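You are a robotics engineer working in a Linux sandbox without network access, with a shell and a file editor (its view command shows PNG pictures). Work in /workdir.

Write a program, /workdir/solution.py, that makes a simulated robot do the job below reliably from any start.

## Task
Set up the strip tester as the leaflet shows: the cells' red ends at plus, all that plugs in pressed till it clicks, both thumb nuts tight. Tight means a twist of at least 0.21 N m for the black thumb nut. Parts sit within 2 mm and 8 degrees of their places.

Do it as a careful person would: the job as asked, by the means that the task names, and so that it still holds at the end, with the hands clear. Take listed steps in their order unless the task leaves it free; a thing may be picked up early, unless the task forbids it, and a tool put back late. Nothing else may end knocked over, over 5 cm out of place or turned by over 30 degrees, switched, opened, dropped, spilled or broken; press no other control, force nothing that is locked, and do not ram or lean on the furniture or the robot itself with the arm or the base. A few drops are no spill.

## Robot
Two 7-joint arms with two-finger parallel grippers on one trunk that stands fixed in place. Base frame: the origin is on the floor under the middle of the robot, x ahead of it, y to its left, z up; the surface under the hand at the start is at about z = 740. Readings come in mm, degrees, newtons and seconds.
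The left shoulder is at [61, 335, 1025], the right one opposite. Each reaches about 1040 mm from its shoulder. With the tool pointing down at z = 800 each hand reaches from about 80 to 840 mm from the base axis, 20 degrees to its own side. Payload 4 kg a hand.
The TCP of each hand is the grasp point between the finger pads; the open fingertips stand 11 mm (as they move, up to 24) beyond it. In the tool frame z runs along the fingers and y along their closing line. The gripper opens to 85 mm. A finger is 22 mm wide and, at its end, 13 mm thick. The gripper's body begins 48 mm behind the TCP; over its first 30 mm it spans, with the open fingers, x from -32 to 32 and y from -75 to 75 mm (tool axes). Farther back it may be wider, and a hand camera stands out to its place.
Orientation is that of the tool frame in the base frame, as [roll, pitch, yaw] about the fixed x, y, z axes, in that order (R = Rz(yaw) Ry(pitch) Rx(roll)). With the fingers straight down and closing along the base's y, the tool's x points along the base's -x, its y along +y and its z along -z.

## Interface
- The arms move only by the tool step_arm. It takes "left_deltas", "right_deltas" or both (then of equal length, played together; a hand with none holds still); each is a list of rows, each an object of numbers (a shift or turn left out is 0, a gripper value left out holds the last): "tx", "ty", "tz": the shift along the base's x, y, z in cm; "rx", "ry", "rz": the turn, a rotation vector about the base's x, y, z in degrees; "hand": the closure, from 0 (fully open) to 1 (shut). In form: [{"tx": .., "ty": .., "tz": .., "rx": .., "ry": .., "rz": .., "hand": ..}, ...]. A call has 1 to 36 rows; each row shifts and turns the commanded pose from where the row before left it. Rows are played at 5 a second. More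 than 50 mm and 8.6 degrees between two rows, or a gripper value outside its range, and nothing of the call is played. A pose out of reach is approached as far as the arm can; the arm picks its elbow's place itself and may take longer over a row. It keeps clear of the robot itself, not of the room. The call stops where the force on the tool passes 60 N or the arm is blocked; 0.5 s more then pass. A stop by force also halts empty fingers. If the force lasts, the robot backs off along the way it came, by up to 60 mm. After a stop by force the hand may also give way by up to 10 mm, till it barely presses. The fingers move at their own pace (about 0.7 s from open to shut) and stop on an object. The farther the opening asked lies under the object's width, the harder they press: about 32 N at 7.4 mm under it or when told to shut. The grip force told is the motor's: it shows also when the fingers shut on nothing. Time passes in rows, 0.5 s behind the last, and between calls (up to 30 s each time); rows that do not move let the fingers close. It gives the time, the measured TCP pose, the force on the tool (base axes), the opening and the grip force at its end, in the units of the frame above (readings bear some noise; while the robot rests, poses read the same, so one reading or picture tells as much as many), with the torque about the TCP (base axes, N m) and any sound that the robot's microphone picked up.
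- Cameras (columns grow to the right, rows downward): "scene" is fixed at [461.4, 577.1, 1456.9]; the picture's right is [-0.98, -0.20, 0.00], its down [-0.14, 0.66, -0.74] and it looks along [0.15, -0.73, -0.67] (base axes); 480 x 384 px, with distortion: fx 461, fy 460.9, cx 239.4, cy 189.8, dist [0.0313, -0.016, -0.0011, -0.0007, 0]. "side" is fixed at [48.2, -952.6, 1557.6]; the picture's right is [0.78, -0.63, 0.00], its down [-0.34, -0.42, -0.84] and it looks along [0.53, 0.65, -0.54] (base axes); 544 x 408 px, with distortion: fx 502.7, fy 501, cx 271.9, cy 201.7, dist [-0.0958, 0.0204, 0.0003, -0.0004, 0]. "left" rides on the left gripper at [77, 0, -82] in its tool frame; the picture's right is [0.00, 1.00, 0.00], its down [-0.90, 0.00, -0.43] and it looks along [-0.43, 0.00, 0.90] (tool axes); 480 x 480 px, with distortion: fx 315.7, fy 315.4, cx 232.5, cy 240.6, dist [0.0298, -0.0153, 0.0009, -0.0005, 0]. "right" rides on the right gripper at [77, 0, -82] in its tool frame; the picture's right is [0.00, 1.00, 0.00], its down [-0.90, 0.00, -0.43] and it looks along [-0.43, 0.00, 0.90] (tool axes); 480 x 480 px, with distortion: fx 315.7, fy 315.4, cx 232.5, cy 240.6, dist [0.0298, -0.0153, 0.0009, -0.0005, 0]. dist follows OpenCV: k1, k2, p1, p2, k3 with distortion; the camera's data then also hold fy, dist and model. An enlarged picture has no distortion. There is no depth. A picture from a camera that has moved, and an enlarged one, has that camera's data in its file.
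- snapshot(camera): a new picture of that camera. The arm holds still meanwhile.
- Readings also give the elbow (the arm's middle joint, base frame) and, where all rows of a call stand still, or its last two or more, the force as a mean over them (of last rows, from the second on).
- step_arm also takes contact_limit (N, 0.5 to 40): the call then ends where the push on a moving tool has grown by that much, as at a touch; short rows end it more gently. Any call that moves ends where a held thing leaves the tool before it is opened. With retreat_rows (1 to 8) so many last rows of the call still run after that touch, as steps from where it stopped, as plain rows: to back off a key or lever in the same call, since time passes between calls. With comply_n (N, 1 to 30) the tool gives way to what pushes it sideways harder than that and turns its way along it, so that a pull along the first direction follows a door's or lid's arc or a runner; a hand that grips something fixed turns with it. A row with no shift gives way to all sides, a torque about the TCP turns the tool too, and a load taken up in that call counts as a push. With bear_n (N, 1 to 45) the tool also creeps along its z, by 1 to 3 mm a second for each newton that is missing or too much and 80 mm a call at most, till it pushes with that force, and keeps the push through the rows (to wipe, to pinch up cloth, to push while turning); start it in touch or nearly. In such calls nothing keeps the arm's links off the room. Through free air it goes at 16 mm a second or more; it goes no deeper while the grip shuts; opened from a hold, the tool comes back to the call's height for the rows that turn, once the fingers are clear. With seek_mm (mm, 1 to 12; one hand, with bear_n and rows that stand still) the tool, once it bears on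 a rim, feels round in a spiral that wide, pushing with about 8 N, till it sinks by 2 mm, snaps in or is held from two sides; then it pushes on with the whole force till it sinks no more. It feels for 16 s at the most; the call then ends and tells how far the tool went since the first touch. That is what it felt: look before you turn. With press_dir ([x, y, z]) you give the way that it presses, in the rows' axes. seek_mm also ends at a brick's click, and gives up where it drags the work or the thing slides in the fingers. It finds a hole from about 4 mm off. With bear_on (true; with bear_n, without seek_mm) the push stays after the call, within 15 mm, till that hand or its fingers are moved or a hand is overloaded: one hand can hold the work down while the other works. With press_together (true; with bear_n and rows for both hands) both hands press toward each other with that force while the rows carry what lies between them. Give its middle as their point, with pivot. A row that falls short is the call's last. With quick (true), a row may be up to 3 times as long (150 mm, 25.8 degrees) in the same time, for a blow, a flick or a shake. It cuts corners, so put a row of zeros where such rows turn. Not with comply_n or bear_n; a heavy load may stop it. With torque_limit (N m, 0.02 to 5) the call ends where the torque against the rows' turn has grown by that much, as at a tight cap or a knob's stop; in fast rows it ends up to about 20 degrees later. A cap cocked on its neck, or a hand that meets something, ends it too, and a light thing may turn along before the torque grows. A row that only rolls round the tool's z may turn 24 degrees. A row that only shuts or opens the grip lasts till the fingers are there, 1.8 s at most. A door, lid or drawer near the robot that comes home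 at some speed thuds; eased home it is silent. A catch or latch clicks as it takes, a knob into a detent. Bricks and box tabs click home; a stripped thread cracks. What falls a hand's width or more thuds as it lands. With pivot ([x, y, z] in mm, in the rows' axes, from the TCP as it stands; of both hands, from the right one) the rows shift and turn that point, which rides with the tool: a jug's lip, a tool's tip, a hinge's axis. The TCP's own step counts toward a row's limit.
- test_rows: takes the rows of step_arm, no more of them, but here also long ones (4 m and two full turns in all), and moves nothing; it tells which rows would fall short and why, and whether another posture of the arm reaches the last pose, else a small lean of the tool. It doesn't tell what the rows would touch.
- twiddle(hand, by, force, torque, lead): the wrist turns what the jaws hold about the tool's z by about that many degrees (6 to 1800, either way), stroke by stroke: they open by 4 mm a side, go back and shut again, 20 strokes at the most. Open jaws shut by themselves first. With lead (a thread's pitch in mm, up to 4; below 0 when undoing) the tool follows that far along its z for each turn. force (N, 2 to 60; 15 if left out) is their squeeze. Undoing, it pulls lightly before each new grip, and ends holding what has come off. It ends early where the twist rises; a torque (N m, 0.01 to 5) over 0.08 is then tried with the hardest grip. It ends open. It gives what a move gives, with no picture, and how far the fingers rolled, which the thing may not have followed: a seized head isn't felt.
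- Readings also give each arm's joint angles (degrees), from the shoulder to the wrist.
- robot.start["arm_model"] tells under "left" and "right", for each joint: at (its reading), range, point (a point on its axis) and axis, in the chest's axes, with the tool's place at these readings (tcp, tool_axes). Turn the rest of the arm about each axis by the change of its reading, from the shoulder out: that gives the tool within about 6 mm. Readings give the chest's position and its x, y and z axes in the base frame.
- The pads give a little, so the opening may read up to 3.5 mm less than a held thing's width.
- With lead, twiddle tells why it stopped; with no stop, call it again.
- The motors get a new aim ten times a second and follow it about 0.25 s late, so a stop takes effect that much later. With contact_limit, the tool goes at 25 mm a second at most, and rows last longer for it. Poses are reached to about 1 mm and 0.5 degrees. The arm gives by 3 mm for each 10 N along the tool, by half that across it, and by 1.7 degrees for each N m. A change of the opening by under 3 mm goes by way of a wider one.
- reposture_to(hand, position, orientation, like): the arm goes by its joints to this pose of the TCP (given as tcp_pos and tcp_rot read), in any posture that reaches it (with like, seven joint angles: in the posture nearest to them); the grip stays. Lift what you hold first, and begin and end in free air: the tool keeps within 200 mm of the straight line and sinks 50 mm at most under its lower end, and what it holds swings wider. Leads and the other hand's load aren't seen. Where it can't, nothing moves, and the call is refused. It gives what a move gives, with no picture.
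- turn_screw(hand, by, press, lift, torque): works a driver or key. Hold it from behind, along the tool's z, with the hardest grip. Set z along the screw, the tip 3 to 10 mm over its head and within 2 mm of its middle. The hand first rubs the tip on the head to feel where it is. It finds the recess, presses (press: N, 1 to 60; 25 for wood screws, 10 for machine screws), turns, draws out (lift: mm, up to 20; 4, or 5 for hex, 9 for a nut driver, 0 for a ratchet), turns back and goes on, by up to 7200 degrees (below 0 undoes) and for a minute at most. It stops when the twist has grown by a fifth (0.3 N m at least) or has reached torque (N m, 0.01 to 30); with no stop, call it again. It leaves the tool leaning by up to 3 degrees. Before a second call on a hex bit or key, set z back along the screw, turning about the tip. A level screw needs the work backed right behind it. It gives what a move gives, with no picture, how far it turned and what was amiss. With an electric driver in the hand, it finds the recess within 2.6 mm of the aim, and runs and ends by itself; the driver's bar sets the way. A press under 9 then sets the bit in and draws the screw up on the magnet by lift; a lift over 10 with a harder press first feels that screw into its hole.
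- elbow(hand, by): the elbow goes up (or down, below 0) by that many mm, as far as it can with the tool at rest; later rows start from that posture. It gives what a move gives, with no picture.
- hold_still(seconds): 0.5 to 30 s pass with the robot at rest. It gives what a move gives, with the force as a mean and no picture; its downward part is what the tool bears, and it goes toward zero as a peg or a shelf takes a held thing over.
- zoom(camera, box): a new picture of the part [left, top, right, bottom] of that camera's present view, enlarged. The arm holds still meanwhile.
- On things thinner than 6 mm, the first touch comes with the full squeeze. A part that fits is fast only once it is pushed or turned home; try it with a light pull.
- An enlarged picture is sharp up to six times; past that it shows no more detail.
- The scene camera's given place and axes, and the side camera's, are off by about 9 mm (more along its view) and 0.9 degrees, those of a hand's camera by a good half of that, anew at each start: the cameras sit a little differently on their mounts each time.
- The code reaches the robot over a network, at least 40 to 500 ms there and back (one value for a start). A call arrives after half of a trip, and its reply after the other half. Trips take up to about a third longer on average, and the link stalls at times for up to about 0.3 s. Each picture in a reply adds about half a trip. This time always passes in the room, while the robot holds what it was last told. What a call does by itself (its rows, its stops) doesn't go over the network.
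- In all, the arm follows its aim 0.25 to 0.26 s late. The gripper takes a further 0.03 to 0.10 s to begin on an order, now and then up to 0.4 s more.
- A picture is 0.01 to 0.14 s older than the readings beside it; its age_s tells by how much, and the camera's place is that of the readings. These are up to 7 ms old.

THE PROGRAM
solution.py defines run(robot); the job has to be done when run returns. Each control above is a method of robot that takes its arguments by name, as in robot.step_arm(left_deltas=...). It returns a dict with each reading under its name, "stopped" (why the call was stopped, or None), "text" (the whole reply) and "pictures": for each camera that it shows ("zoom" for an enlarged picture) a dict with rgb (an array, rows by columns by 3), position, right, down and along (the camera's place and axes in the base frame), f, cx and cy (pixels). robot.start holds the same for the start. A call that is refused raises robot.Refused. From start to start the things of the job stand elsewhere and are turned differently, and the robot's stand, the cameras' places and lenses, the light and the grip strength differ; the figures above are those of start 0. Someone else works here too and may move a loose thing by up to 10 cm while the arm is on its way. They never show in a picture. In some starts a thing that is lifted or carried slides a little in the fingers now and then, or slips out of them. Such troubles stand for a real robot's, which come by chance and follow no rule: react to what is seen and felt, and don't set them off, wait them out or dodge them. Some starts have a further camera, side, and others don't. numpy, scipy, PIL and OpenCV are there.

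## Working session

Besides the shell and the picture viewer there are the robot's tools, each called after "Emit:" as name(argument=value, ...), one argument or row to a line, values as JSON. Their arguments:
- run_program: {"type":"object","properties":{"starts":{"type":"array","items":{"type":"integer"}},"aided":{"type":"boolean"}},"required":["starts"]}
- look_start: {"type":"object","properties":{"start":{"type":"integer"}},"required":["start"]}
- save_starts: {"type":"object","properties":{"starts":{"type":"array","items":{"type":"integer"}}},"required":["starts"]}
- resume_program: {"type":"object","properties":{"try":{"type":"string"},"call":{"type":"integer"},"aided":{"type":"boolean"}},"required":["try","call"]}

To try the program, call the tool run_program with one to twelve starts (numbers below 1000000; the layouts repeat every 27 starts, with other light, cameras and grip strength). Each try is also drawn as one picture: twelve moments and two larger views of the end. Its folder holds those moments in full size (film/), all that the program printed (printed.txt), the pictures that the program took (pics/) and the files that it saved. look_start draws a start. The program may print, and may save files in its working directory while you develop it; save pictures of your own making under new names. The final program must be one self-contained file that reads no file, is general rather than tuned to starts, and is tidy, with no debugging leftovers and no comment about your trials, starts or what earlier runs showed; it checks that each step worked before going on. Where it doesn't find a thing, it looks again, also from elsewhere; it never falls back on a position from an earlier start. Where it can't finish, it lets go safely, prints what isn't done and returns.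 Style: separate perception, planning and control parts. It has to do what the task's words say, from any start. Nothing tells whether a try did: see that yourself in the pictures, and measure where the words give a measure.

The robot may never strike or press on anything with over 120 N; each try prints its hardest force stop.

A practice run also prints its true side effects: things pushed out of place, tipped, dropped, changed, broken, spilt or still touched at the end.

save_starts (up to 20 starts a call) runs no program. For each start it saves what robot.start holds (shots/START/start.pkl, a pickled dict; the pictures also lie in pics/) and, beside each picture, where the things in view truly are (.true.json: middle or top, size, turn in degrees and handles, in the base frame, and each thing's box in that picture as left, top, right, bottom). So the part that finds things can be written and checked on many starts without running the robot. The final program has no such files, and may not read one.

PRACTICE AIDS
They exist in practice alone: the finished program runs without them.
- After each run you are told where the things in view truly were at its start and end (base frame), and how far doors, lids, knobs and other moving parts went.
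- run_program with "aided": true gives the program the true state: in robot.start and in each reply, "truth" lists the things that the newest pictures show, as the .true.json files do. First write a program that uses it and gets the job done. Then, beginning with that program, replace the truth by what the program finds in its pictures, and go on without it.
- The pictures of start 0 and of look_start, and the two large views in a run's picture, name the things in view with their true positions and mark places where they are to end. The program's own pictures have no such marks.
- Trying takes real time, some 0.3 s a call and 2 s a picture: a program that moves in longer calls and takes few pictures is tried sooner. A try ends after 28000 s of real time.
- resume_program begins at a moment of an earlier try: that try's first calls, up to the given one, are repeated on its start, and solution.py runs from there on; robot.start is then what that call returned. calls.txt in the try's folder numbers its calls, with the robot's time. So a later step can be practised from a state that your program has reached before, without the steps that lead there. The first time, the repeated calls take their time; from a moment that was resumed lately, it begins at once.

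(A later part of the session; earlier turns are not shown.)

```bash
cd /workdir && cat src/p10_job.py
```

```text
# ======================================================================================
# Control: the job
# ======================================================================================

TIGHT = 0.21
MOST_TRIES = 30
MOST_SCANS = 24


class Job:
    """Surveys the bench and fits the parts in the leaflet's order, checking each."""

    def __init__(self, robot):
        self.rig = Rig(robot)
        self.arms = self.rig.arms
        self.bench = None
        self.busy = None
        self.shaken = False
        self.scans = 0

    # ---- Getting about

    def park(self, arm, held=None, afresh=False):
        """Take an arm home, and see that it has its usual posture there. Gives whether it got there."""
        if not arm.twisted:
            self.rig.follow(arm, route(Relief(self.bench), arm, arm.home, *bulk([arm.opening], held)))
        if arm.pose.gap(arm.home)[0] > 100:
            beside = Pose(arm.home.p + [60, -100 * arm.side, 0], arm.aim.R)
            way = [arm.aim, arm.aim.raised(beside.p[2] - arm.aim.p[2]), beside]
            self.rig.follow(arm, [arm.drawn_in(pose) for pose in in_rows(way, 30)])
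        self.rig.untangle(arm, afresh)
        return arm.pose.gap(arm.home)[0] < 100

    def employ(self, arm):
        """Have only this arm out over the bench."""
        if self.busy not in (None, arm) and not (self.park(self.busy) or self.park(self.busy)):
            raise Trouble(f"the {self.busy.name} arm could not be taken out of the way")
        self.busy = arm

    def travel(self, arm, goal, opening=None, held=None, relief=None):
        """Move through free air to a goal, if need be by way of a fresh posture. Gives whether the hand got there."""
        relief = relief or Relief(self.bench)
        points, pads = bulk([arm.opening, opening or arm.opening], held)
        for again in (False, True):
            if again or arm.twisted:
                self.park(arm, held, True)
            if self.rig.follow(arm, route(relief, arm, goal, points, pads), opening):
                return False
            distance, angle = arm.pose.gap(arm.drawn_in(goal))
            if distance < 5 and angle < 3:
                return True
        arm.shunned.append(goal)
        return False

    # ---- Looking

    def survey(self):
        """Find the tester, calibrate the hand cameras on it, and map the parts and the clutter."""
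        guess = rough_tester([View(picture) for picture in self.rig.robot.start["pictures"].values()])
        for attempt in range(3):
            if attempt or guess is None:
                for arm in self.arms:
                    self.rig.glide(arm, arm.home.shifted([-60 * attempt, 0, 0]))
                guess = rough_tester(self.rig.room_views())
            if guess is None:
                continue
            rows, closeups, scouts = self.sweep(guess)
            views = [view for row in rows for view in row]
            tester = calibrate(views + closeups, guess)
            if tester:
                break
        else:
            raise Trouble("the tester was not found")
        white_balance(views, tester)
        self.bench = bench = Bench(tester)
        bench.add_loose(find_parts(views + [view for pair in scouts for view in pair], tester.apply([-30, 0, 0]),
                                   (320, KIT_WIDTH + 15), bench.missing, bench.fixed))
        bench.fixtures = find_parts(views, tester.apply([-170, 0, 0]), (110, 290), dict.fromkeys(HOLDERS, 1),
                                    bench.fixed + bench.loose)
        bench.map_clutter(np.vstack([stereo_points(a, b) for row in rows + scouts for a, b in zip(row, row[1:])]))

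    def sweep(self, tester):
        """Take the survey's pictures: rows of views of the table, close views of the tester, and pairs of the leaflets."""
        def look(arm, station, *zoom):
            self.rig.glide(arm, station)
            return self.rig.picture(arm, *zoom)

        rows, closeups, scouts = [], [], []
        for arm in self.arms:
            self.rig.glide(arm, arm.home)
            self.rig.untangle(arm)
        for arm in self.arms:
            near, far = survey_stations(arm, tester)
            rows.append([look(arm, station) for station in near])
            closeups.append(look(arm, tester_station(arm, tester), tester.apply([0, -20, 0]), 130))
            rows.append([look(arm, station) for station in far])
            scouts.append([look(arm, station) for station in scout_stations(arm, tester)])
            self.rig.glide(arm, arm.home)
            self.rig.untangle(arm)
        return rows, closeups, scouts

    def look_round(self, target, radius=None):
        """Pictures of a point from several sides: whole views, or enlarged to a radius about it."""
        relief, views = Relief(self.bench), []
        arm = min(self.arms, key=lambda arm: vantage(relief, arm, target, -UP, 300)[1] + (arm is not self.busy))
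        self.employ(arm)
        for sight in [(0.1, 0.35, -1), (0.45, 0, -1), (0.1, -0.35, -1), (-0.2, 0, -1)]:
            pose, cost = vantage(relief, arm, target, sight, 300)
            if np.isfinite(cost):
                self.travel(arm, pose, FULL_OPENING, relief=relief)
                views.append(self.rig.picture(arm, target, radius))
        return views

    def examine(self, part, reach=12):
        """Look closely for a loose part within reach of where it's thought to be. Gives whether it was found and entered."""
        bench, views = self.bench, self.look_round(part.centre, part.kind.shape.radius + reach + 6)
        found = likeliest(part.kind, views, part.centre, reach, bench.ground(), bench.solid, [part.pose])
        if found and bench.trust(found[0]) > SURE:
            found[0].examined = True
            bench.add_loose(found[:1])
            return True
        return False

    def verify(self, part):
        """Whether close pictures from several sides show a part sitting at its place on the tester."""
        views = self.look_round(part.centre, part.kind.shape.radius + 12)
        seen = refit(part, views, self.blockers(part), [1.5, 1.5, 1.5, 2, 2, 2], (2, 1.2, 0.8))
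        proud = seen.corners[:, 2].max() - part.corners[:, 2].max()
        return seen.score > 0.85 * SURE and seen.sits_at(part.pose, 3.5 if part.kind.clicks else 2.7, 5) and proud < 3.7

    def confirm(self, part):
        """Check on a part that is entered as fitted. If it isn't in its place, find it."""
        if not self.verify(part):
            self.bench.fitted.remove(part)
            self.search(part.kind, part.centre)

    def search(self, kind, near):
        """Look for the missing parts of a kind: at the open places near a point, round that point, then all over."""
        bench = self.bench
        for other, place in next(filter(None, open_places(bench))):
            part = Part(kind, place)
            if other is kind and bench.missing[kind] and np.linalg.norm((place.p - near)[:2]) < 35 and self.verify(part):
                part.slack = kind.clicks or kind is NUT
                bench.fitted.append(part)
        spots = [bench.tester.pose.apply([x, y, 0]) for x in (-160, 60) for y in (-330, -110, 110, 330)]
        for spot in [near] + sorted(spots, key=lambda spot: np.linalg.norm(spot - near)):
            if bench.missing[kind]:
                self.scan(np.r_[spot[:2], TABLE + 20])

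    def scan(self, spot):
        """Look round a spot: check the loose parts that should be there, and enter the missing ones that are."""
        self.scans += 1
        if self.scans > MOST_SCANS:
            raise Trouble("the search led nowhere")
        bench, views = self.bench, self.look_round(spot)
        for part in list(bench.loose):
            if np.linalg.norm((part.centre - spot)[:2]) < 110 and len(views_of(part, views)) > 2:
                seen = settle(part, views, self.blockers(part))
                if seen.score < 1.25 * FOUND:
                    bench.loose.remove(part)
                elif seen.score > SURE and not seen.sits_at(part.pose, 1.5, 3):
                    bench.loose[bench.loose.index(part)] = seen
        for sought in bench.missing:
            found = likeliest(sought, views, spot, 160, bench.ground(), bench.solid)
            for part in found[:2]:
                if bench.missing[sought] and part.score > 0.75 * found[0].score:
                    self.examine(part)

    def blockers(self, part):
        """The things that may hide a part."""
        return [thing.placed for thing in self.bench.solid if thing is not part]

    def sight(self, arm, part, spread, reaches):
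        """A part as a close picture from where the hand is shows it."""
        view = self.rig.picture(arm, part.centre, max(part.kind.shape.radius + 20, 40))
        return refit(part, [view], self.blockers(part), spread, reaches)

    # ---- Handling

    def approach(self, move, opening):
        """Bring the open fingers just over a part, by a close look at it. Gives the part as seen and the pick, or None."""
        arm, part, bench = move.arm, move.part, self.bench
        relief, points = Relief(bench), bulk([opening])[0]
        self.employ(arm)
        if not self.travel(arm, hover(relief, arm, move.pick, points), opening, relief=relief):
            return None
        seen = self.sight(arm, part, [3, 3, 0, 0, 0, 6], (3, 2, 1.2, 0.8))
        if seen.score < PLAIN and not part.examined:
            bench.loose.remove(part)
            if seen.score < 0.7 * FOUND or not self.examine(seen):
                self.search(part.kind, part.centre)
            return None
        if seen.score < SURE:
            seen = part
        distance, angle = seen.pose.gap(part.pose)
        pick = seen.pose @ part.pose.inverse() @ move.pick
        bench.loose[bench.loose.index(part)], seen.examined = seen, part.examined
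        rise = np.clip(relief.shortfall(pick, points, 7) + 8, 25, 70)
        if distance < 3 and angle < 4 and self.travel(arm, pick.shifted(rise * way_out(pick)), relief=relief):
            return seen, pick
        return None

    def take(self, move):
        """Pick up a part. Gives it with its pose in the tool's frame, or None."""
        arm, rig = move.arm, self.rig
        opening = roomy_opening(Relief(self.bench, move.part), move.pick, move.width)
        part, pick = self.approach(move, opening) or (None, None)
        if not part:
            return None
        self.bench.loose.remove(part)
        start, ceiling = arm.aim, pick.p[2] + np.ptp(part.corners[:, 2]) / 10
        for stride in (5, 2, 2, 2):
            if rig.slide(arm, pick, stride, contact_limit=5) or arm.pose.gap(pick)[0] < 1.8 and arm.pose.p[2] < ceiling:
                break
        if arm.pose.gap(pick)[0] < 3:
            rig.follow(arm, [0])
            held = Held(part.kind, arm.pose.inverse() @ part.pose, part.score, None if move.goal else arm.opening)
            held.examined = part.examined
            if arm.opening > 2.5 and abs(arm.opening - held.width) < 3:
                stuck = rig.slide(arm, arm.aim.raised(6), 3, contact_limit=12) or rig.slide(arm, arm.aim.raised(22), 9)
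                if rig.still_holds(arm, held) and not stuck or arm.pose.p[2] > pick.p[2] + 20:
                    return held
        rig.release(arm, opening, start.p - arm.aim.p)
        for either in self.arms:
            either.shunned += [pick, pick @ Pose(R=about_z(180))]
        self.search(part.kind, part.centre)
        return None

    def bring(self, arm, held, goal, fitting):
        """Carry a part to just over a goal and see how it sits in the fingers.

        Gives the part as held and the tool pose that puts it at the goal; that is None if it can't be done.
        """
        kind, relief, examined, held = held.kind, Relief(self.bench), held.examined, held.squared()
        snug = Relief(self.bench, sleeved=[goal]) if fitting and kind is SLEEVE else relief
        for _ in range(2):
            cost, tool = holding_stance(snug, arm, held, goal, fitting)
            if not self.rig.still_holds(arm, held) or cost > 2 * BLOCKED:
                return held, None
            cargo = held.pose.apply(kind.shape.points)
            above = tool.raised(max(kind.lead * fitting + 18, relief.shortfall(tool, cargo, 5) + 14))
            arrived = self.travel(arm, above, held=held, relief=relief)
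            if not (self.rig.still_holds(arm, held) and arrived):
                return held, None
            seen = seen_in_hand(held, self.rig.picture(arm, arm.pose.apply(held.centre), max(kind.shape.radius + 12, 30)))
            if seen.score < SURE:
                return held, tool if examined or not fitting else None
            distance, angle = seen.pose.gap(held.pose)
            tool, held = tool @ held.pose @ seen.pose.inverse(), seen
            if distance < 3 and angle < 4:
                break
        return held, tool

    def insert(self, arm, held, tool, goal):
        """Lower the held part to the tool pose that puts it at a goal. Gives whether it went all the way down."""
        rig, kind, latches = self.rig, held.kind, self.rig.latches
        tipped = Part(kind, goal).corners[:, 2].min() - Part(kind, tool @ held.pose).corners[:, 2].min()

        def short():
            return arm.pose.p[2] - tool.p[2] - np.clip(tipped, 0, 2)

        def latched():
            return kind.clicks and rig.latches > latches

        def down():
            return short() < (7 if latched() else 1.8 if kind is STRIP else 2.5)

        def lower(x=0.0, y=0.0):
            """From just over the rim, make up for the arm's error and come down till something is touched."""
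            rig.relax(arm)
            arm.settle(None)
            line = tool.shifted(self.bench.tester.pose.R @ [x, y, 0])
            way = [arm.aim, line.raised(kind.lead + 3), line.raised(-6 if kind.clicks else -3)]
            rig.follow(arm, [arm.drawn_in(pose) for pose in in_rows(way, 2.5, 2)], contact_limit=7 if kind is SLEEVE else 4)

        rig.slide(arm, tool.raised(kind.lead + 4), 4, contact_limit=4)
        lower()
        if kind.clicks and not latched() and short() < -4:
            return False
        if kind is STRIP:
            # Rubbing round on the pins would work the blocks loose, so the strip is lifted for each new try.
            for aside in [(0, 1.3), (0, -1.3), (1.3, 0), (-1.3, 0), (0, 0)]:
                if rig.still_holds(arm, held) and not down():
                    lower(*aside)
        else:
            # A sleeve can catch twice: on the top of its post, and where the thread ends.
            for _ in range(1 + (kind is SLEEVE)):
                if rig.still_holds(arm, held) and not down() and (kind.clicks or short() > 5):
                    rig.seek(arm, 10, 4)
        if rig.still_holds(arm, held) and not (down() and latched() == kind.clicks):
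            force = 14 if kind.clicks else 7
            rig.slide(arm, arm.aim.raised(-max(short(), 0) - force - 1), 1.5, contact_limit=force)
        if kind is CELL and latched():
            rig.slide(arm, arm.aim.raised(-max(short(), 0) - 4), 1, contact_limit=8)
        return down()

    def let_go(self, arm, held):
        """Open the fingers and draw them off the part. Gives the part where it was left."""
        part, tool = Part(held.kind, arm.pose @ held.pose), arm.pose
        opening = roomy_opening(Relief(self.bench, sleeved=[part.pose] * (held.kind is SLEEVE)), tool, held.width)
        self.bench.loose.append(part)
        height = np.clip(Relief(self.bench).shortfall(tool, bulk([opening])[0], 7) + 5, 15, 60)
        self.rig.release(arm, opening, height * way_out(tool))
        self.bench.loose.remove(part)
        return part

    def set_down(self, arm, held, rest=None):
        """Put the held part on the table: in a given pose if that can be done, else on any free spot as it is held."""
        tool = None
        if rest:
            held, tool = self.bring(arm, held, rest, False)
        for _ in range(3):
            if tool is None:
                tool = spare_stance(self.bench, arm, held)
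                tool = tool if tool and self.travel(arm, tool.raised(30), held=held) else None
                self.rig.still_holds(arm, held)
        if tool is None:
            raise Trouble(f"the {held.kind.name} could not be put down")
        self.rig.slide(arm, tool.raised(-12), 2.5, contact_limit=3)
        part = self.let_go(arm, Held(held.kind, held.pose, held.score, arm.opening))
        flat = laid_flat(part.kind, part.pose)
        if flat and rest:
            self.bench.add_loose([Part(part.kind, flat)])
        elif not self.examine(part, 35):
            self.search(part.kind, part.centre)

    def fit(self, arm, held, goal):
        """Fit the held part to its place and check it. Where it doesn't go home, put it down."""
        for _ in range(2):
            held, tool = self.bring(arm, held, goal, True)
            if tool is None:
                break
            if self.insert(arm, held, tool, goal):
                self.let_go(arm, held)
                part = Part(held.kind, goal)
                part.slack = part.kind.clicks or part.kind is NUT
                return self.inspect(arm, part, tool)
            self.rig.relax(arm)
            self.rig.slide(arm, tool.raised(held.kind.lead + 18), 5)
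        self.shaken |= held.kind in (STRIP, PLATE)
        self.set_down(arm, held, best_seat(self.bench, arm, held))

    def inspect(self, arm, part, tool):
        """See whether a part that was let go at a tool pose sits in its place. If so, enter it as fitted; else find it."""
        bench = self.bench
        bench.fitted.append(part)
        self.travel(arm, hover(Relief(bench), arm, tool, bulk([arm.opening])[0]))
        seen = self.sight(arm, part, [1.5, 1.5, 0, 0, 0, 2], (2, 1.2, 0.8))
        if not (seen.score > SURE and seen.sits_at(part.pose, 2.2, 4)):
            self.confirm(part)
        elif part.kind is STOP:
            part.pose = seen.pose

    def press(self, part):
        """Press a fitted part with the shut fingertips, till it snaps home or has borne a firm push."""
        rig, latches = self.rig, self.rig.latches
        arm, tool = pressing_stance(Relief(self.bench, part), self.arms, part)
        part.slack = False
        if arm:
            self.employ(arm)
        if arm and self.travel(arm, tool.raised(15), 0.1):
            for force in (11, 18):
                if rig.latches <= latches:
                    rig.slide(arm, tool.raised(7), 4)
                    rig.slide(arm, tool.raised(-force), 2, contact_limit=force)
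                    rig.relax(arm)
                    rig.slide(arm, arm.aim.raised(12), 3)
        self.confirm(part)

    def tighten(self, nut):
        """Run a thumb nut down its post stroke by stroke, and turn it tight."""
        rig, bench = self.rig, self.bench
        down = nut.pose.raised(-NUT_TRAVEL)
        arm, stroke = nut_stroke(Relief(bench, nut), self.arms, down, self.busy)
        if arm:
            self.employ(arm)
        if not (arm and self.travel(arm, stroke[0].raised(30), 38)):
            raise Trouble("a thumb nut is out of reach")
        rig.slide(arm, stroke[0].raised(1), 5, contact_limit=5)
        arc, stride = STROKE_STEP * (len(stroke) - 1), 24 if angle_between(stroke[0].R[:, 2], -UP) < 5 else 16

        def at(angle):
            return stroke[0].swung(about_z(-angle), down.p)

        def swing(first, last):
            return [at(angle) for angle in np.linspace(first, last, int(abs(last - first) / stride) + 2)[1:]]

        def reached():
            return (stroke[0].heading - arm.pose.heading + 20) % 360 - 20

        def comes_tight():
            """Turn on in small steps, aiming at a good margin; the more the pads slip, the less of it is asked."""
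            rig.follow(arm, [0])
            for angle in np.arange(reached(), arc, 3)[1:16]:
                rig.follow(arm, [at(angle)])
                twists.append((arm.torque + np.cross(arm.pose.p - down.p, arm.force) / 1000)[2])
                margin = max(0.11 - 0.002 * len(twists), 0.035)
                if twists[-1] > TIGHT + 0.18 or np.mean(sorted(twists)[-2:]) > TIGHT + margin:
                    return True
            return False

        twists = [0.0]
        for _ in range(int(1.6 * 360 * NUT_TRAVEL / THREAD_PITCH / arc) + 3):
            if rig.follow(arm, [24, *swing(0, arc)], quick=True, torque_limit=0.13) and comes_tight():
                rig.release(arm, 38, 30 * UP)
                bench.fitted.remove(nut)
                return self.inspect(arm, Part(NUT, down), arm.pose.raised(-30))
            rig.follow(arm, [38, *[pose.raised(1) for pose in swing(reached(), 0)]], quick=True)
        raise Trouble("a thumb nut did not come tight")

    # ---- The whole

    def carry_out(self, move):
        """Make a move. Where the part is lost on the way, find it again."""
        arm, kind = move.arm, move.part.kind
        try:
            held = self.take(move)
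            if held:
                (self.fit if move.fitting else self.set_down)(arm, held, move.goal)
        except Lost:
            self.shaken = True
            self.rig.slide(arm, arm.aim.raised(30), 10)
            self.search(kind, arm.pose.p + fingertip(0) * arm.pose.R[:, 2])

    def count_latches(self):
        """Set the snaps and pops that were heard against the plugged parts, to know whether any needs a press."""
        plugged = [part for part in self.bench.fitted if part.kind.clicks]
        if self.rig.latches >= len(plugged):
            for part in plugged:
                part.slack = False
        elif self.rig.pop is not None:
            self.bench.loosen(self.rig.pop)
        self.rig.pop = None

    def audit(self):
        """After a mishap, check the fitted parts that nothing holds down yet."""
        fitted, self.shaken = self.bench.fitted, False
        if not any(part.kind is PLATE for part in fitted):
            for part in [part for part in fitted if part.kind in (STOP, STRIP)]:
                self.confirm(part)

    def advance(self):
        """Do what comes next: make a fitted part fast, clear the tester of a stray part, or fit the leaflet's next part."""
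        bench = self.bench
        for part in bench.fitted:
            if part.slack and not bench.strays:
                return self.tighten(part) if part.kind is NUT else self.press(part)
        parts = bench.strays[:1]
        if parts:
            kind, self.shaken = parts[0].kind, True
            goals = [place for step in open_places(bench) for other, place in step if other is kind]
        elif self.shaken:
            return self.audit()
        else:
            kind, goals = next_places(bench)
            parts = [part for part in bench.loose if part.kind is kind]
        if not parts:
            self.search(kind, bench.tester.centre)
            if bench.missing[kind] and not any(part.kind is kind for part in bench.loose):
                raise Trouble(f"the next {kind.name} was not found")
            return None
        move = best_move(bench, self.arms, parts, goals, self.busy, not bench.strays)
        if move is None:
            raise Trouble(f"no way to fit the next {kind.name} was found")
        return self.carry_out(move)

    def undone(self):
        """What is still to do, in words."""
        if not self.bench:
            return ["everything"]
        return ([f"{kind.name} (not fitted)" for step in open_places(self.bench) for kind, _ in step]
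                + [f"{part.kind.name} (not fast)" for part in self.bench.fitted if part.slack])

    def do(self):
        """Do the job, for as long as it gets on."""
        self.survey()
        most = tries = 0
        while self.undone():
            if len(self.bench.fitted) > most:
                most, tries, self.scans = len(self.bench.fitted), 0, 0
                for arm in self.arms:
                    arm.shunned.clear()
            tries += 1
            if tries > MOST_TRIES:
                raise Trouble("the tries led nowhere")
            self.advance()
            self.count_latches()

    def finish(self):
        """Lay down what the hand may still hold, and take it clear of the bench."""
        arm = self.busy
        if arm:
            if arm.squeeze > 5 and arm.opening > 2.5:
                self.rig.slide(arm, arm.aim.raised(TABLE - arm.aim.p[2]), 5, contact_limit=3)
                self.rig.release(arm, arm.opening + 12, 40 * UP)
            self.park(arm)


def run(robot):
    job = Job(robot)
    try:
        job.do()
    except Exception as trouble:
        print(f"Stopped: {trouble}. Not done: {', '.join(job.undone())}.")
    job.finish()
```

```bash
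cd /workdir && cat src/p6b_hunt.py src/p7_bench.py; cat t_nut.py rl.py
```

```text
# ======================================================================================
# Perception: parts in any attitude, and parts in the hand
# ======================================================================================

@functools.lru_cache(maxsize=None)
def aspects(kind):
    """Directions all round a part; for each, the edge samples that show best from there, and which tint points show."""
    shape, k = kind.shape, np.arange(240) + 0.5
    z = 1 - 2 * k / len(k)
    directions = np.c_[np.sqrt(1 - z * z) * np.cos(2.39996 * k), np.sqrt(1 - z * z) * np.sin(2.39996 * k), z]
    size = np.minimum([solid.radius / 10 for solid in shape.solids] + [0.8], 1)[shape.owner] ** 2
    chosen, shown = [], []
    for direction in directions:
        index, rim = shape.visible_edges(shape.centre + 400 * direction)
        axis = np.abs(shape.tangents[index]).argmax(1)
        weight = (0.4 + rim) * size[index] * np.linalg.norm(np.cross(shape.tangents[index], direction), axis=1)
        weight /= np.bincount(axis, weight)[axis] ** 0.4 + 1e-6
        shown.append([swatch[2] for swatch in kind.swatches(shape.centre + 400 * direction)])
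        chosen.append(index[np.searchsorted(np.cumsum(weight), (np.arange(32) + 0.5) / 32 * weight.sum())])
    return (directions, np.float32(shape.points - shape.centre)[chosen], np.float32(shape.tangents)[chosen],
            [np.float32(masks) for masks in zip(*shown)])


class Hunt:
    """A search for a part that may lie in any attitude: many poses are drawn, scored in all views, and bred.

    The poses place the part's middle, not its origin. ground gives the height of what lies under points, if it rests.
    """

    # For each round of breeding: the poses kept, the edges' sharpness, and the size of the variations.
    ROUNDS = [(3000, 0, 4), (2000, 0, 3.5), (1200, 0, 3), (800, 1, 2.5), (500, 1, 2), (300, 1, 2), (200, 1, 1.5),
              (120, 2, 1.5), (80, 2, 1), (60, 2, 1), (60, 2, 0.7)]

    def __init__(self, kind, views, centre, ground=None):
        self.kind, self.ground, self.random = kind, ground, np.random.default_rng(0)
        self.maps = [self.prepare(view, centre) for view in views]

    def prepare(self, view, centre):
        """The camera's matrix and eye, and images of cover, tints and edges (blurred three ways), a millimetre to a pixel."""
        size = int(PICTURE_SIZE * min(1 / view.scale(centre), 1))
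        colours, clear = (cv2.resize(image, (size, size), interpolation=cv2.INTER_AREA)
                          for image in (view.colours, view.clear))
        clear = cv2.erode(clear, np.ones((3, 3)), borderValue=0).astype(np.float32)
        field = edge_field(cv2.GaussianBlur(colours, (0, 0), 0.6)) * clear[..., None]
        fields = [cv2.GaussianBlur(field, (0, 0), blur) * (0.5 + blur) for blur in (3, 1.8, 1)]
        fields = [(f / np.maximum(np.linalg.norm(f, axis=2, keepdims=True), 1)).view(np.complex64).ravel() for f in fields]
        tints = [(cv2.GaussianBlur(tint.likeness(colours), (0, 0), 1.5) * clear).ravel() for tint, _ in self.kind.tints]
        lens = np.c_[np.diag(view.focal), view.centre + 0.5] * size / PICTURE_SIZE
        return np.vstack([lens, UP]) @ view.pose.R.T, view.pose.p, size, clear.ravel(), tints, fields

    @staticmethod
    def pixels(points, size):
        """Columns, rows and flat indices of points that were put through a camera's matrix."""
        u, v = (points[..., k] / np.maximum(points[..., 2], 1) for k in (0, 1))
        return u, v, np.clip(v, 0, size - 1).astype(np.int32) * size + np.clip(u, 0, size - 1).astype(np.int32)

    def glow(self, points):
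        """How much the views agree that points have the part's main colour."""
        total = cover = 0.0
        for matrix, eye, size, clear, tints, _ in self.maps:
            index = self.pixels((points - eye) @ matrix.T, size)[2]
            total, cover = total + tints[0][index], cover + clear[index]
        return total / (cover + 0.5)

    def score(self, poses, level):
        """How well poses fit the views, with the edges at one level of sharpness."""
        kind = self.kind
        directions, points, tangents, shown = aspects(kind)
        sums = np.zeros((len(kind.tints) + 1, 2, len(poses.p)))
        for matrix, eye, size, clear, tints, fields in self.maps:
            aspect = (np.einsum("ni,nij->nj", eye - poses.p, poses.R) @ directions.T).argmax(1)
            axes = np.swapaxes(matrix @ poses.R, 1, 2).astype(np.float32)
            middle = ((poses.p - eye) @ matrix.T).astype(np.float32)[:, None]
            u, v, index = self.pixels(points[aspect] @ axes + middle, size)
            along = tangents[aspect] @ axes
            across = (along[..., 0] - u * along[..., 2]) + 1j * (along[..., 1] - v * along[..., 2])
            response = (fields[level][index] * across * across).real / (across.real ** 2 + across.imag ** 2 + 1e-6)
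            sums[0] += response.mean(1), clear[index].mean(1)
            for k, (_, inside) in enumerate(kind.tints):
                index = self.pixels((inside - kind.shape.centre).astype(np.float32) @ axes + middle, size)[2]
                sums[k + 1] += (tints[k][index] * shown[k][aspect]).sum(1), (clear[index] * shown[k][aspect]).sum(1)
        sums[2:, 0] += 1
        fits = sums[1:, 0] / (sums[1:, 1] + 1)
        colour = (0.1 + 0.9 * fits[0]) * np.prod(0.35 + 0.65 * fits[1:], axis=0)
        return sums[0, 0] / (sums[0, 1] + 0.8) * colour / (1 + (self.sinking(poses) / 9) ** 2 if self.ground else 1)

    def sinking(self, poses):
        """How deep poses put the part into the ground; below zero where they leave it in the air."""
        body = poses.apply(self.kind.body[None] - self.kind.shape.centre)
        return (self.ground(body) - body[..., 2]).max(1)

    def draw(self, spots, count):
        """Random poses that rest on the ground near the spots: half of them in any attitude, the others nearly flat."""
        kind, random = self.kind, self.random
        rests = np.array([rest.R for rest in [kind.upright, *kind.tumbles]])
        rests = rests[random.integers(len(rests), size=count)]
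        sway = np.minimum(25 / kind.gyration, 3) * random.choice([0.02, 0.15, 0.5, 1], (count, 1))
        sway = Rotation.from_rotvec(sway * random.normal(size=(count, 3))).as_matrix()
        spin = Rotation.from_rotvec(random.uniform(0, 2 * np.pi, (count, 1)) * UP).as_matrix()
        places = spots[random.integers(len(spots), size=count)] + random.uniform(-2, 2, (count, 2))
        poses = Pose(np.c_[places, np.zeros(count)], spin @ rests @ sway)
        return poses.shifted(self.sinking(poses)[:, None] * UP)

    def breed(self, poses, level, step):
        """Each pose or the best of its variations, by about step millimetres; and the scores."""
        noise = self.random.normal(size=(len(poses.p), 12, 6)) * self.random.uniform(0.2, 1, (len(poses.p), 12, 1)) * step
        noise[:, 0] = 0
        turns = Rotation.from_rotvec((noise[..., 3:] / self.kind.gyration).reshape(-1, 3)).as_matrix()
        R = poses.R[:, None] @ turns.reshape(-1, 12, 3, 3)
        shift = (poses.R[:, None] @ (noise[..., :3] * (1 + np.ptp(self.kind.body, axis=0) / 80))[..., None])[..., 0] * 0.7
        brood = Pose((poses.p[:, None] + shift).reshape(-1, 3), R.reshape(-1, 3, 3))
        scores = self.scores(brood, level).reshape(-1, 12)
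        return brood[12 * np.arange(len(scores)) + scores.argmax(1)], scores.max(1)

    def scores(self, poses, level):
        return np.concatenate([self.score(poses[first:first + 2000], level) for first in range(0, len(poses.p), 2000)])

    def fittest(self, poses, scores, count):
        """The best poses, but only one of those that are nearly alike, and not all from one place."""
        order = np.argsort(-scores)[:20 * count]
        axes = poses.R[order] * (np.abs(self.kind.turns.R.diagonal(0, 1, 2)).min(0) > 0.9) * self.kind.gyration[::-1]
        keys = np.c_[poses.p[order], np.abs(axes).reshape(-1, 9), 9 * np.sign(axes[:, :, 2])] / 6
        order = order[np.sort(np.unique(keys.round(), axis=0, return_index=True)[1])]
        crowd, merit = collections.Counter(), []
        for index, key in zip(order, map(tuple, (poses.p[order, :2] / 30).round())):
            crowd[key] += 1
            merit.append(scores[index] / (1 + crowd[key] / count))
        return poses[order[np.argsort(merit)[::-1][:count]]]

    def run(self, centre, reach):
        """The likeliest poses of the part within reach of a place."""
        grid = level_grid(*[np.arange(c - reach, c + reach + 1, 3) for c in centre[:2]], 0).reshape(-1, 3)
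        glow = np.max([self.glow(grid + (self.ground(grid) + lift)[:, None] * UP) for lift in (4, 10, 17, 25, 35)], axis=0)
        spots = grid[glow > 0.55 * glow.max(), :2]
        if glow.max() < 0.25:
            return []
        poses = [self.draw(spots, 10000) for _ in range(int(np.clip(len(spots) / 25, 6, 40)))]
        poses = Pose(np.vstack([batch.p for batch in poses]), np.vstack([batch.R for batch in poses]))
        scores = self.scores(poses, 0)
        for count, level, step in self.ROUNDS:
            poses, scores = self.breed(self.fittest(poses, scores, count), level, step)
        poses = self.fittest(poses, scores, 12) @ Pose(-self.kind.shape.centre)
        return [poses[k] for k in range(len(poses.p))]


def steady(part, ground):
    """Whether the part rests on the ground without sinking in, with its middle between the places where it touches."""
    overturn = Pose([0, 0, 2000], turn([180, 0, 0]))
    under = Part(part.kind, overturn @ part.pose).tops
    under = overturn.local(under[under[:, 2] > 0])
    gaps = under[:, 2] - np.array([ground(under + [x, y, 0]) for x, y in both_signs(3, 3)])
    touching = under[gaps.min(0) < 3, :2].astype(np.float32)
    return (len(touching) > 0 and gaps.max(0).min() > -3
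            and cv2.pointPolygonTest(cv2.convexHull(touching), tuple(part.centre[:2]), True) > -2)


def likeliest(kind, views, centre, reach, ground, known, guesses=()):
    """Where the views may show such a part within reach of a place, apart from the known things: the best first."""
    if len(views) < 2:
        return []
    rests = [kind.upright, *kind.tumbles, *kind.perches]
    flat = Levels(views, centre, [reach + kind.shape.radius] * 2).candidates(kind, rests, 30)
    flat = [pose for _, pose in flat if not any(map(Part(kind, pose).overlaps, known))][:4]
    blockers = [thing.placed for thing in known]
    bred = Hunt(kind, views, centre, ground).run(centre, reach)
    parts = [settle(Part(kind, pose), views, blockers) for pose in [*guesses, *flat, *bred]]
    for part in parts:
        part.score *= 1 if laid_flat(kind, part.pose) else 0.87 if steady(part, ground) else 0.75
    found = []
    for part in sorted(parts, key=lambda part: -part.score):
        if part.score > FOUND and not any(map(part.overlaps, known + found)):
            found.append(part)
    return found


def seen_in_hand(held, view):
    """The held part as a view shows it. Where it doesn't fit well, it's looked for as if it had slid in the fingers."""
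    kind, shape, tool = held.kind, held.kind.shape, view.tool
    down = unit(-tool.R[2] * [1, 0, 1])
    axes = tool.R @ turn_between(UP, down)

    def fitted(guess, across, along, swing, aside=0.0):
        """The part near a guess, and how many of its edge samples the picture bears out."""
        pose = fit_pose(shape, tool @ guess, [view], [across, 0.3, along, 0.5, swing, 0.5], (1.5, 1, 0.7), axes, aside=aside)
        support, samples = edge_support(shape, pose, [view], (), 0.6)
        return Held(kind, tool.inverse() @ pose, support if samples > 15 else 1.0), support * samples

    def merit(other):
        """The score, less what speaks against such a move: parts slide down, and seldom up or aside."""
        shift = other.centre - held.centre
        odd = other.pose.gap(held.pose)[1] + max(shift @ down, -3 * shift @ down) + 6 * np.linalg.norm(np.cross(shift, down))
        return other.score - min(0.01 * odd, 0.3)

    seen, evidence = fitted(held.pose, 0.5, 0.5, 2)
    if seen.score > 0.92:
        return seen
    pad = np.array([0, 0, fingertip(held.width) - 5])
    angles = np.arange(-180, 180, 120 / max(shape.radius, 20))
    swung = Pose.stack([held.pose.swung(turn([0, angle, 0]), pad) for angle in angles])
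    shifts = lattice(range(-16, 17, 2) if shape.radius < 50 else [0], [0], range(-6, 27, 2)) @ turn_between(UP, down).T
    slid = Pose((swung.p[:, None] + shifts).reshape(-1, 3), np.repeat(swung.R, len(shifts), 0))
    scores = Hunt(kind, [view], tool.apply(held.centre)).scores(tool @ slid @ Pose(shape.centre), 1)
    others = ([fitted(held.pose.shifted(depth * down), 0.4, 1, 2, aside)
               for depth in (-3, 0, 2, 4, 6, 8, 10, 13) for aside in (-1.2, 0, 1.2)]
              + [fitted(slid[k], 3, 3, 6) for k in np.argsort(-scores)[:10]])
    needed = np.clip(seen.score + 0.3, 0.75, 0.85)
    inside = held.width / 2 - 1
    jaws = lattice(range(-11, 12, 2), (-inside, 0, inside), fingertip(held.width) - np.arange(0, 34, 2))
    return max([seen, *[other for other, hits in others if other.score > needed and hits > max(0.85 * evidence, 15)
                        and shape.distance(other.pose.local(jaws)).min() < 1]], key=merit)
# ======================================================================================
# Perception: the map of the bench
# ======================================================================================

# How far to each side of the tester its kit is laid out, and how far the survey sees.
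KIT_WIDTH, SURVEY_WIDTH = 395, 480


def stereo_points(a, b, nearest=110.0, focal=260.0, size=520, band=65, margin=15):
    """Points in space that two views, taken side by side, both show. They are matched in overlapping bands of rows."""
    base = b.pose.p - a.pose.p
    down = unit(np.cross(a.pose.R[:, 2] + b.pose.R[:, 2], base))
    axes = np.c_[unit(base), down, np.cross(unit(base), down)]
    span = 16 * int(focal * np.linalg.norm(base) / nearest / 16 + 1)
    matcher = cv2.StereoSGBM_create(0, span, 3, 216, 864, 1, 31, 12, 60, 2, cv2.STEREO_SGBM_MODE_HH4)

    def covariance(p, q):
        return cv2.blur(p * q, (9, 7)) - cv2.blur(p, (9, 7)) * cv2.blur(q, (9, 7))

    def points_in(top):
        u, v = np.float32(np.meshgrid(np.arange(size + span), np.arange(band + 2 * margin)))
        rays = np.dstack([(u - size / 2 - span) / focal, (v + top - margin - size / 2) / focal, np.ones_like(u)]) @ axes.T
        images, masks, greys = [], [], []
        for view in (a, b):
            pixels = view.project(view.pose.p + rays)
            images.append(view.sample(view.rgb, pixels))
            masks.append(cv2.erode(view.sample(view.clear, pixels, cv2.INTER_NEAREST), np.ones((7, 7))))
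            greys.append(cv2.GaussianBlur(images[-1].mean(2, dtype=np.float32), (0, 0), 0.8))
        shift = matcher.compute(*images).astype(np.float32) / 16
        one, other = greys[0], cv2.remap(greys[1], u - shift, v, cv2.INTER_LINEAR)
        alike = covariance(one, other) / np.sqrt((covariance(one, one) + 4) * (covariance(other, other) + 4))
        shared = masks[0] & cv2.remap(masks[1], u - shift, v, cv2.INTER_NEAREST)
        sure = (shift > 5) & (shared > 0) & (alike > 0.85) & (np.abs(cv2.Sobel(one, -1, 1, 0)) > 24)
        sure[:margin] = sure[-margin:] = False
        return a.pose.p + rays[sure] * focal * np.linalg.norm(base) / shift[sure, None]

    return np.vstack([points_in(top) for top in range(0, size, band)])


class Bench:
    """What is known to be on the table: the tester, fixtures, loose and fitted parts, and other clutter."""

    LOW, SIZE = np.array([-340, -620]), (760, 1240)

    def __init__(self, tester):
        self.tester = Part(TESTER, tester)
        self.fixtures, self.loose, self.fitted = [], [], []
        self.corner = np.round(tester.p[:2]).astype(int) + self.LOW
        self.clutter = np.zeros(self.SIZE, np.float32)
        self.extent = self.tester.corners[:, :2]

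    @property
    def fixed(self):
        return [self.tester, *self.fixtures, *self.fitted]

    @property
    def solid(self):
        """The things whose shapes are known well."""
        return [self.tester, *self.fitted, *self.loose]

    @property
    def missing(self):
        """How many parts of each kind are neither fitted nor known to lie about."""
        wanted = collections.Counter(kind for step in LEAFLET for kind, _ in step)
        return wanted - collections.Counter(part.kind for part in self.fitted + self.loose)

    @property
    def strays(self):
        """The loose parts that lie on the tester."""
        return [part for part in self.loose if (np.abs(self.tester.pose.local(part.pose.apply(part.kind.core)) - [0, 0, 60])
                                                < [72, 136, 60]).all(1).any()]

    def trust(self, part):
        """The score of a find, lessened where it lies so far aside that it may belong to other work."""
        return part.score * (1 if abs(self.tester.pose.local(part.centre)[1]) < KIT_WIDTH else 0.8)

    def cells(self, points):
        index = np.rint(points[..., :2] - self.corner).astype(np.int32)
        return np.clip(index[..., 0], 0, self.SIZE[0] - 1), np.clip(index[..., 1], 0, self.SIZE[1] - 1)

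    def heights(self, things):
        """Map of the things' tops, one cell to a square millimetre."""
        heights = np.zeros(self.SIZE, np.float32)
        for thing in things:
            points = thing.tops
            np.maximum.at(heights, self.cells(points), points[:, 2])
        return heights

    def ground(self):
        """A function that gives the height of what a falling part would land on under some points."""
        heights = np.maximum(self.heights(self.fixed + self.loose), np.where(self.clutter > TABLE + 50, self.clutter, TABLE))
        return lambda points: heights[self.cells(points)]

    def map_clutter(self, points):
        """Enter as obstacles the points that stand on the table in clusters and belong to no known thing."""
        points = points[(points[:, 2] > TABLE + 10) & (np.abs(points[:, :2] - self.corner - np.array(self.SIZE) / 2)
                                                       < np.array(self.SIZE) / 2).all(1)]
        points = points[cKDTree(points).query(points, [14])[0][:, 0] < 6]
        known = grown(self.heights(self.fixed + self.loose), 12)
        points = points[known[self.cells(points)] == 0]
        np.maximum.at(self.clutter, self.cells(points), points[:, 2])
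        self.clutter = grown(self.clutter, 3)
        _, label, statistics, _ = cv2.connectedComponentsWithStats((self.clutter > 0).astype(np.uint8))
        self.clutter[statistics[label, cv2.CC_STAT_AREA] < 190] = 0
        self.clutter = cv2.erode(self.clutter, np.ones((5, 5)))
        # What stands tall behind the tester is taken to go on rising where the cameras lose sight of it.
        back = self.clutter[self.cells(self.tester.corners)[0].max():]
        rise = 2.0 * np.arange(len(back))[:, None]
        ramp = np.maximum.accumulate(np.where(back > TABLE + 50, back - rise, -np.inf)) + rise
        ramp = cv2.morphologyEx(np.maximum(ramp, 0).astype(np.float32), cv2.MORPH_CLOSE, np.ones((1, 41)))
        np.maximum(back, np.minimum(ramp - 15, TABLE + 320), out=back)
        unseen = np.abs(np.arange(self.SIZE[1]) + self.LOW[1]) > SURVEY_WIDTH
        self.clutter[:, unseen] = np.maximum(self.clutter[:, unseen], TABLE + 130)

    def loosen(self, point):
        """Note that some plugged part has come unlatched, most likely one near a point.

        What covers the blocks has to come off for them to be pressed, which is no longer done once a nut is on.
        """
        closed = any(part.kind is NUT for part in self.fitted)
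        self.fitted.sort(key=lambda part: np.linalg.norm(part.centre - point))
        for part in self.fitted:
            part.slack |= part.kind.clicks and not (closed and part.kind is BLOCK)
        if not closed:
            self.loose += [part for kind in (PLATE, STRIP) for part in self.fitted if part.kind is kind]
            self.fitted = [part for part in self.fitted if part.kind not in (PLATE, STRIP)]

    def add_loose(self, parts):
        """Enter parts that were found, and take them out of the clutter."""
        self.loose += parts
        self.clutter[(grown(self.heights(parts), 12) > 0) & (self.clutter < TABLE + 50)] = 0
        self.extent = np.vstack([self.extent, *[part.centre[:2] for part in parts]])


def grown(heights, radius, start=0):
    """A height map with everything on it widened by a radius; start is the radius that it has been widened by."""
    for step in range(start, radius):
        element = cv2.MORPH_RECT if step % 5 in (0, 3) else cv2.MORPH_CROSS
        heights = cv2.dilate(heights, cv2.getStructuringElement(element, (3, 3)))
    return heights
exec(open('rl.py').read())
r=Run('328')
def make(x):
    R,rc,z1,b=x
    return Shape([cylinder(R,(z1,7.5)),cylinder(rc,(-7.5,z1))],circle(b,7.5)+circle(b,-7.5,facing=-1))
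o=[]
for vs,p in (([67,68,69,70,71],[731.5,-16.7,747.5]),([74,75,76,77,78],[659.3,113.9,822.5])):
    V=[r.view(k) for k in vs]
    x,pose,res=fit_dims(make,[13.8,9,-3.5,4.2],Pose(p,turn([180,0,0])),V,[.5,1,2,1],reaches=(1.5,1,.7,.5,.4),pspread=(3,3,1,0,0,0))
    print(x,pose.p,res)
    o+=[crop(v,[(make(x),pose)],pose.p,20) for v in V]
montage(o,'v/a.png',5,1,['']*10)
exec(open('dev.py').read())
import sys
from truths import load
ST0=pickle.load(open('shots/0/start.pkl','rb'))
BY={k.name:k for k in [*[k for s in LEAFLET for k,_ in s],*HOLDERS]}
class Run:
    def __init__(s,d):
        d=d if os.path.exists(d) else sorted(glob.glob(f'runs/*_start{d}'))[-1];s.d=d
        L=s.L=pickle.load(open(d+'/log.pkl','rb'));s.arms={n:Arm(n,ST0) for n in('left','right')};s.fits=L['fits']
        for n,(c,o,w) in L['arms'].items(): a=s.arms[n];a.camera=Pose(*c);a.camera_offset=o;a.white=w
        if L['bench']:s.b=s.bench(L['bench'])
    def bench(s,B):
        b=Bench(Pose(*B['T']));b.clutter=cv2.imdecode(B['clutter'],-1).astype('f4');b.extent=B['extent']
        for k in('fixtures','loose','fitted'): setattr(b,k,[Part(BY[n],Pose(p,R)@Pose([0,0,4*(n=='press plate' and s.d[5:8]<'027')])) for n,p,R in B[k]])
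        return b
    def hunt(s,n):
        h=s.L['hunts'][n];b=s.bench(h['bench']);V=[s.view(k) for k in h['v']]
        return likeliest(BY[h['kind']],V,h['centre'],h['reach'],b.ground(),b.solid,[Pose(*g) for g in h['guesses']]),V,b
    def hunt_pics(s,n,views=(0,2),size=300):
        h=s.L['hunts'][n];k=BY[h['kind']];V=[s.view(h['v'][i]) for i in views if i<len(h['v'])]
        if not h['found']: return [cv2.resize(v.rgb[:,:,::-1],(size,size),interpolation=cv2.INTER_AREA) for v in V]
        p=Part(k,Pose(*h['found'][0][:2]));return [crop(v,[p.placed],p.centre,k.shape.radius+20,size) for v in V]
    def view(s,n):
        l=s.L['views'][n];R=l['told'][1]
        v=View(dict(rgb=cv2.imdecode(l['jpg'],1),position=l['told'][0],right=R[:,0],down=R[:,1],along=R[:,2],f=l['f'],cx=l['c'][0],cy=l['c'][1]),s.arms[l['arm']])
        v.opening=l['w'];v.reading=Pose(*l['reading']);v.n=n;v.t=l['t'];return v
    def show(s,fits,out='v/a.png',cols=5,scale=.6):
        o=[];lab=[]
        for f in fits:
            v=s.view(f['v'][0]);o.append(overlay(v,[(BY[f['kind']].shape,Pose(*f['b']))]));lab.append(f"v{v.n} {f['by'][:7]} {f['s']:.2f}")
        montage(o,out,cols,scale,lab)
```

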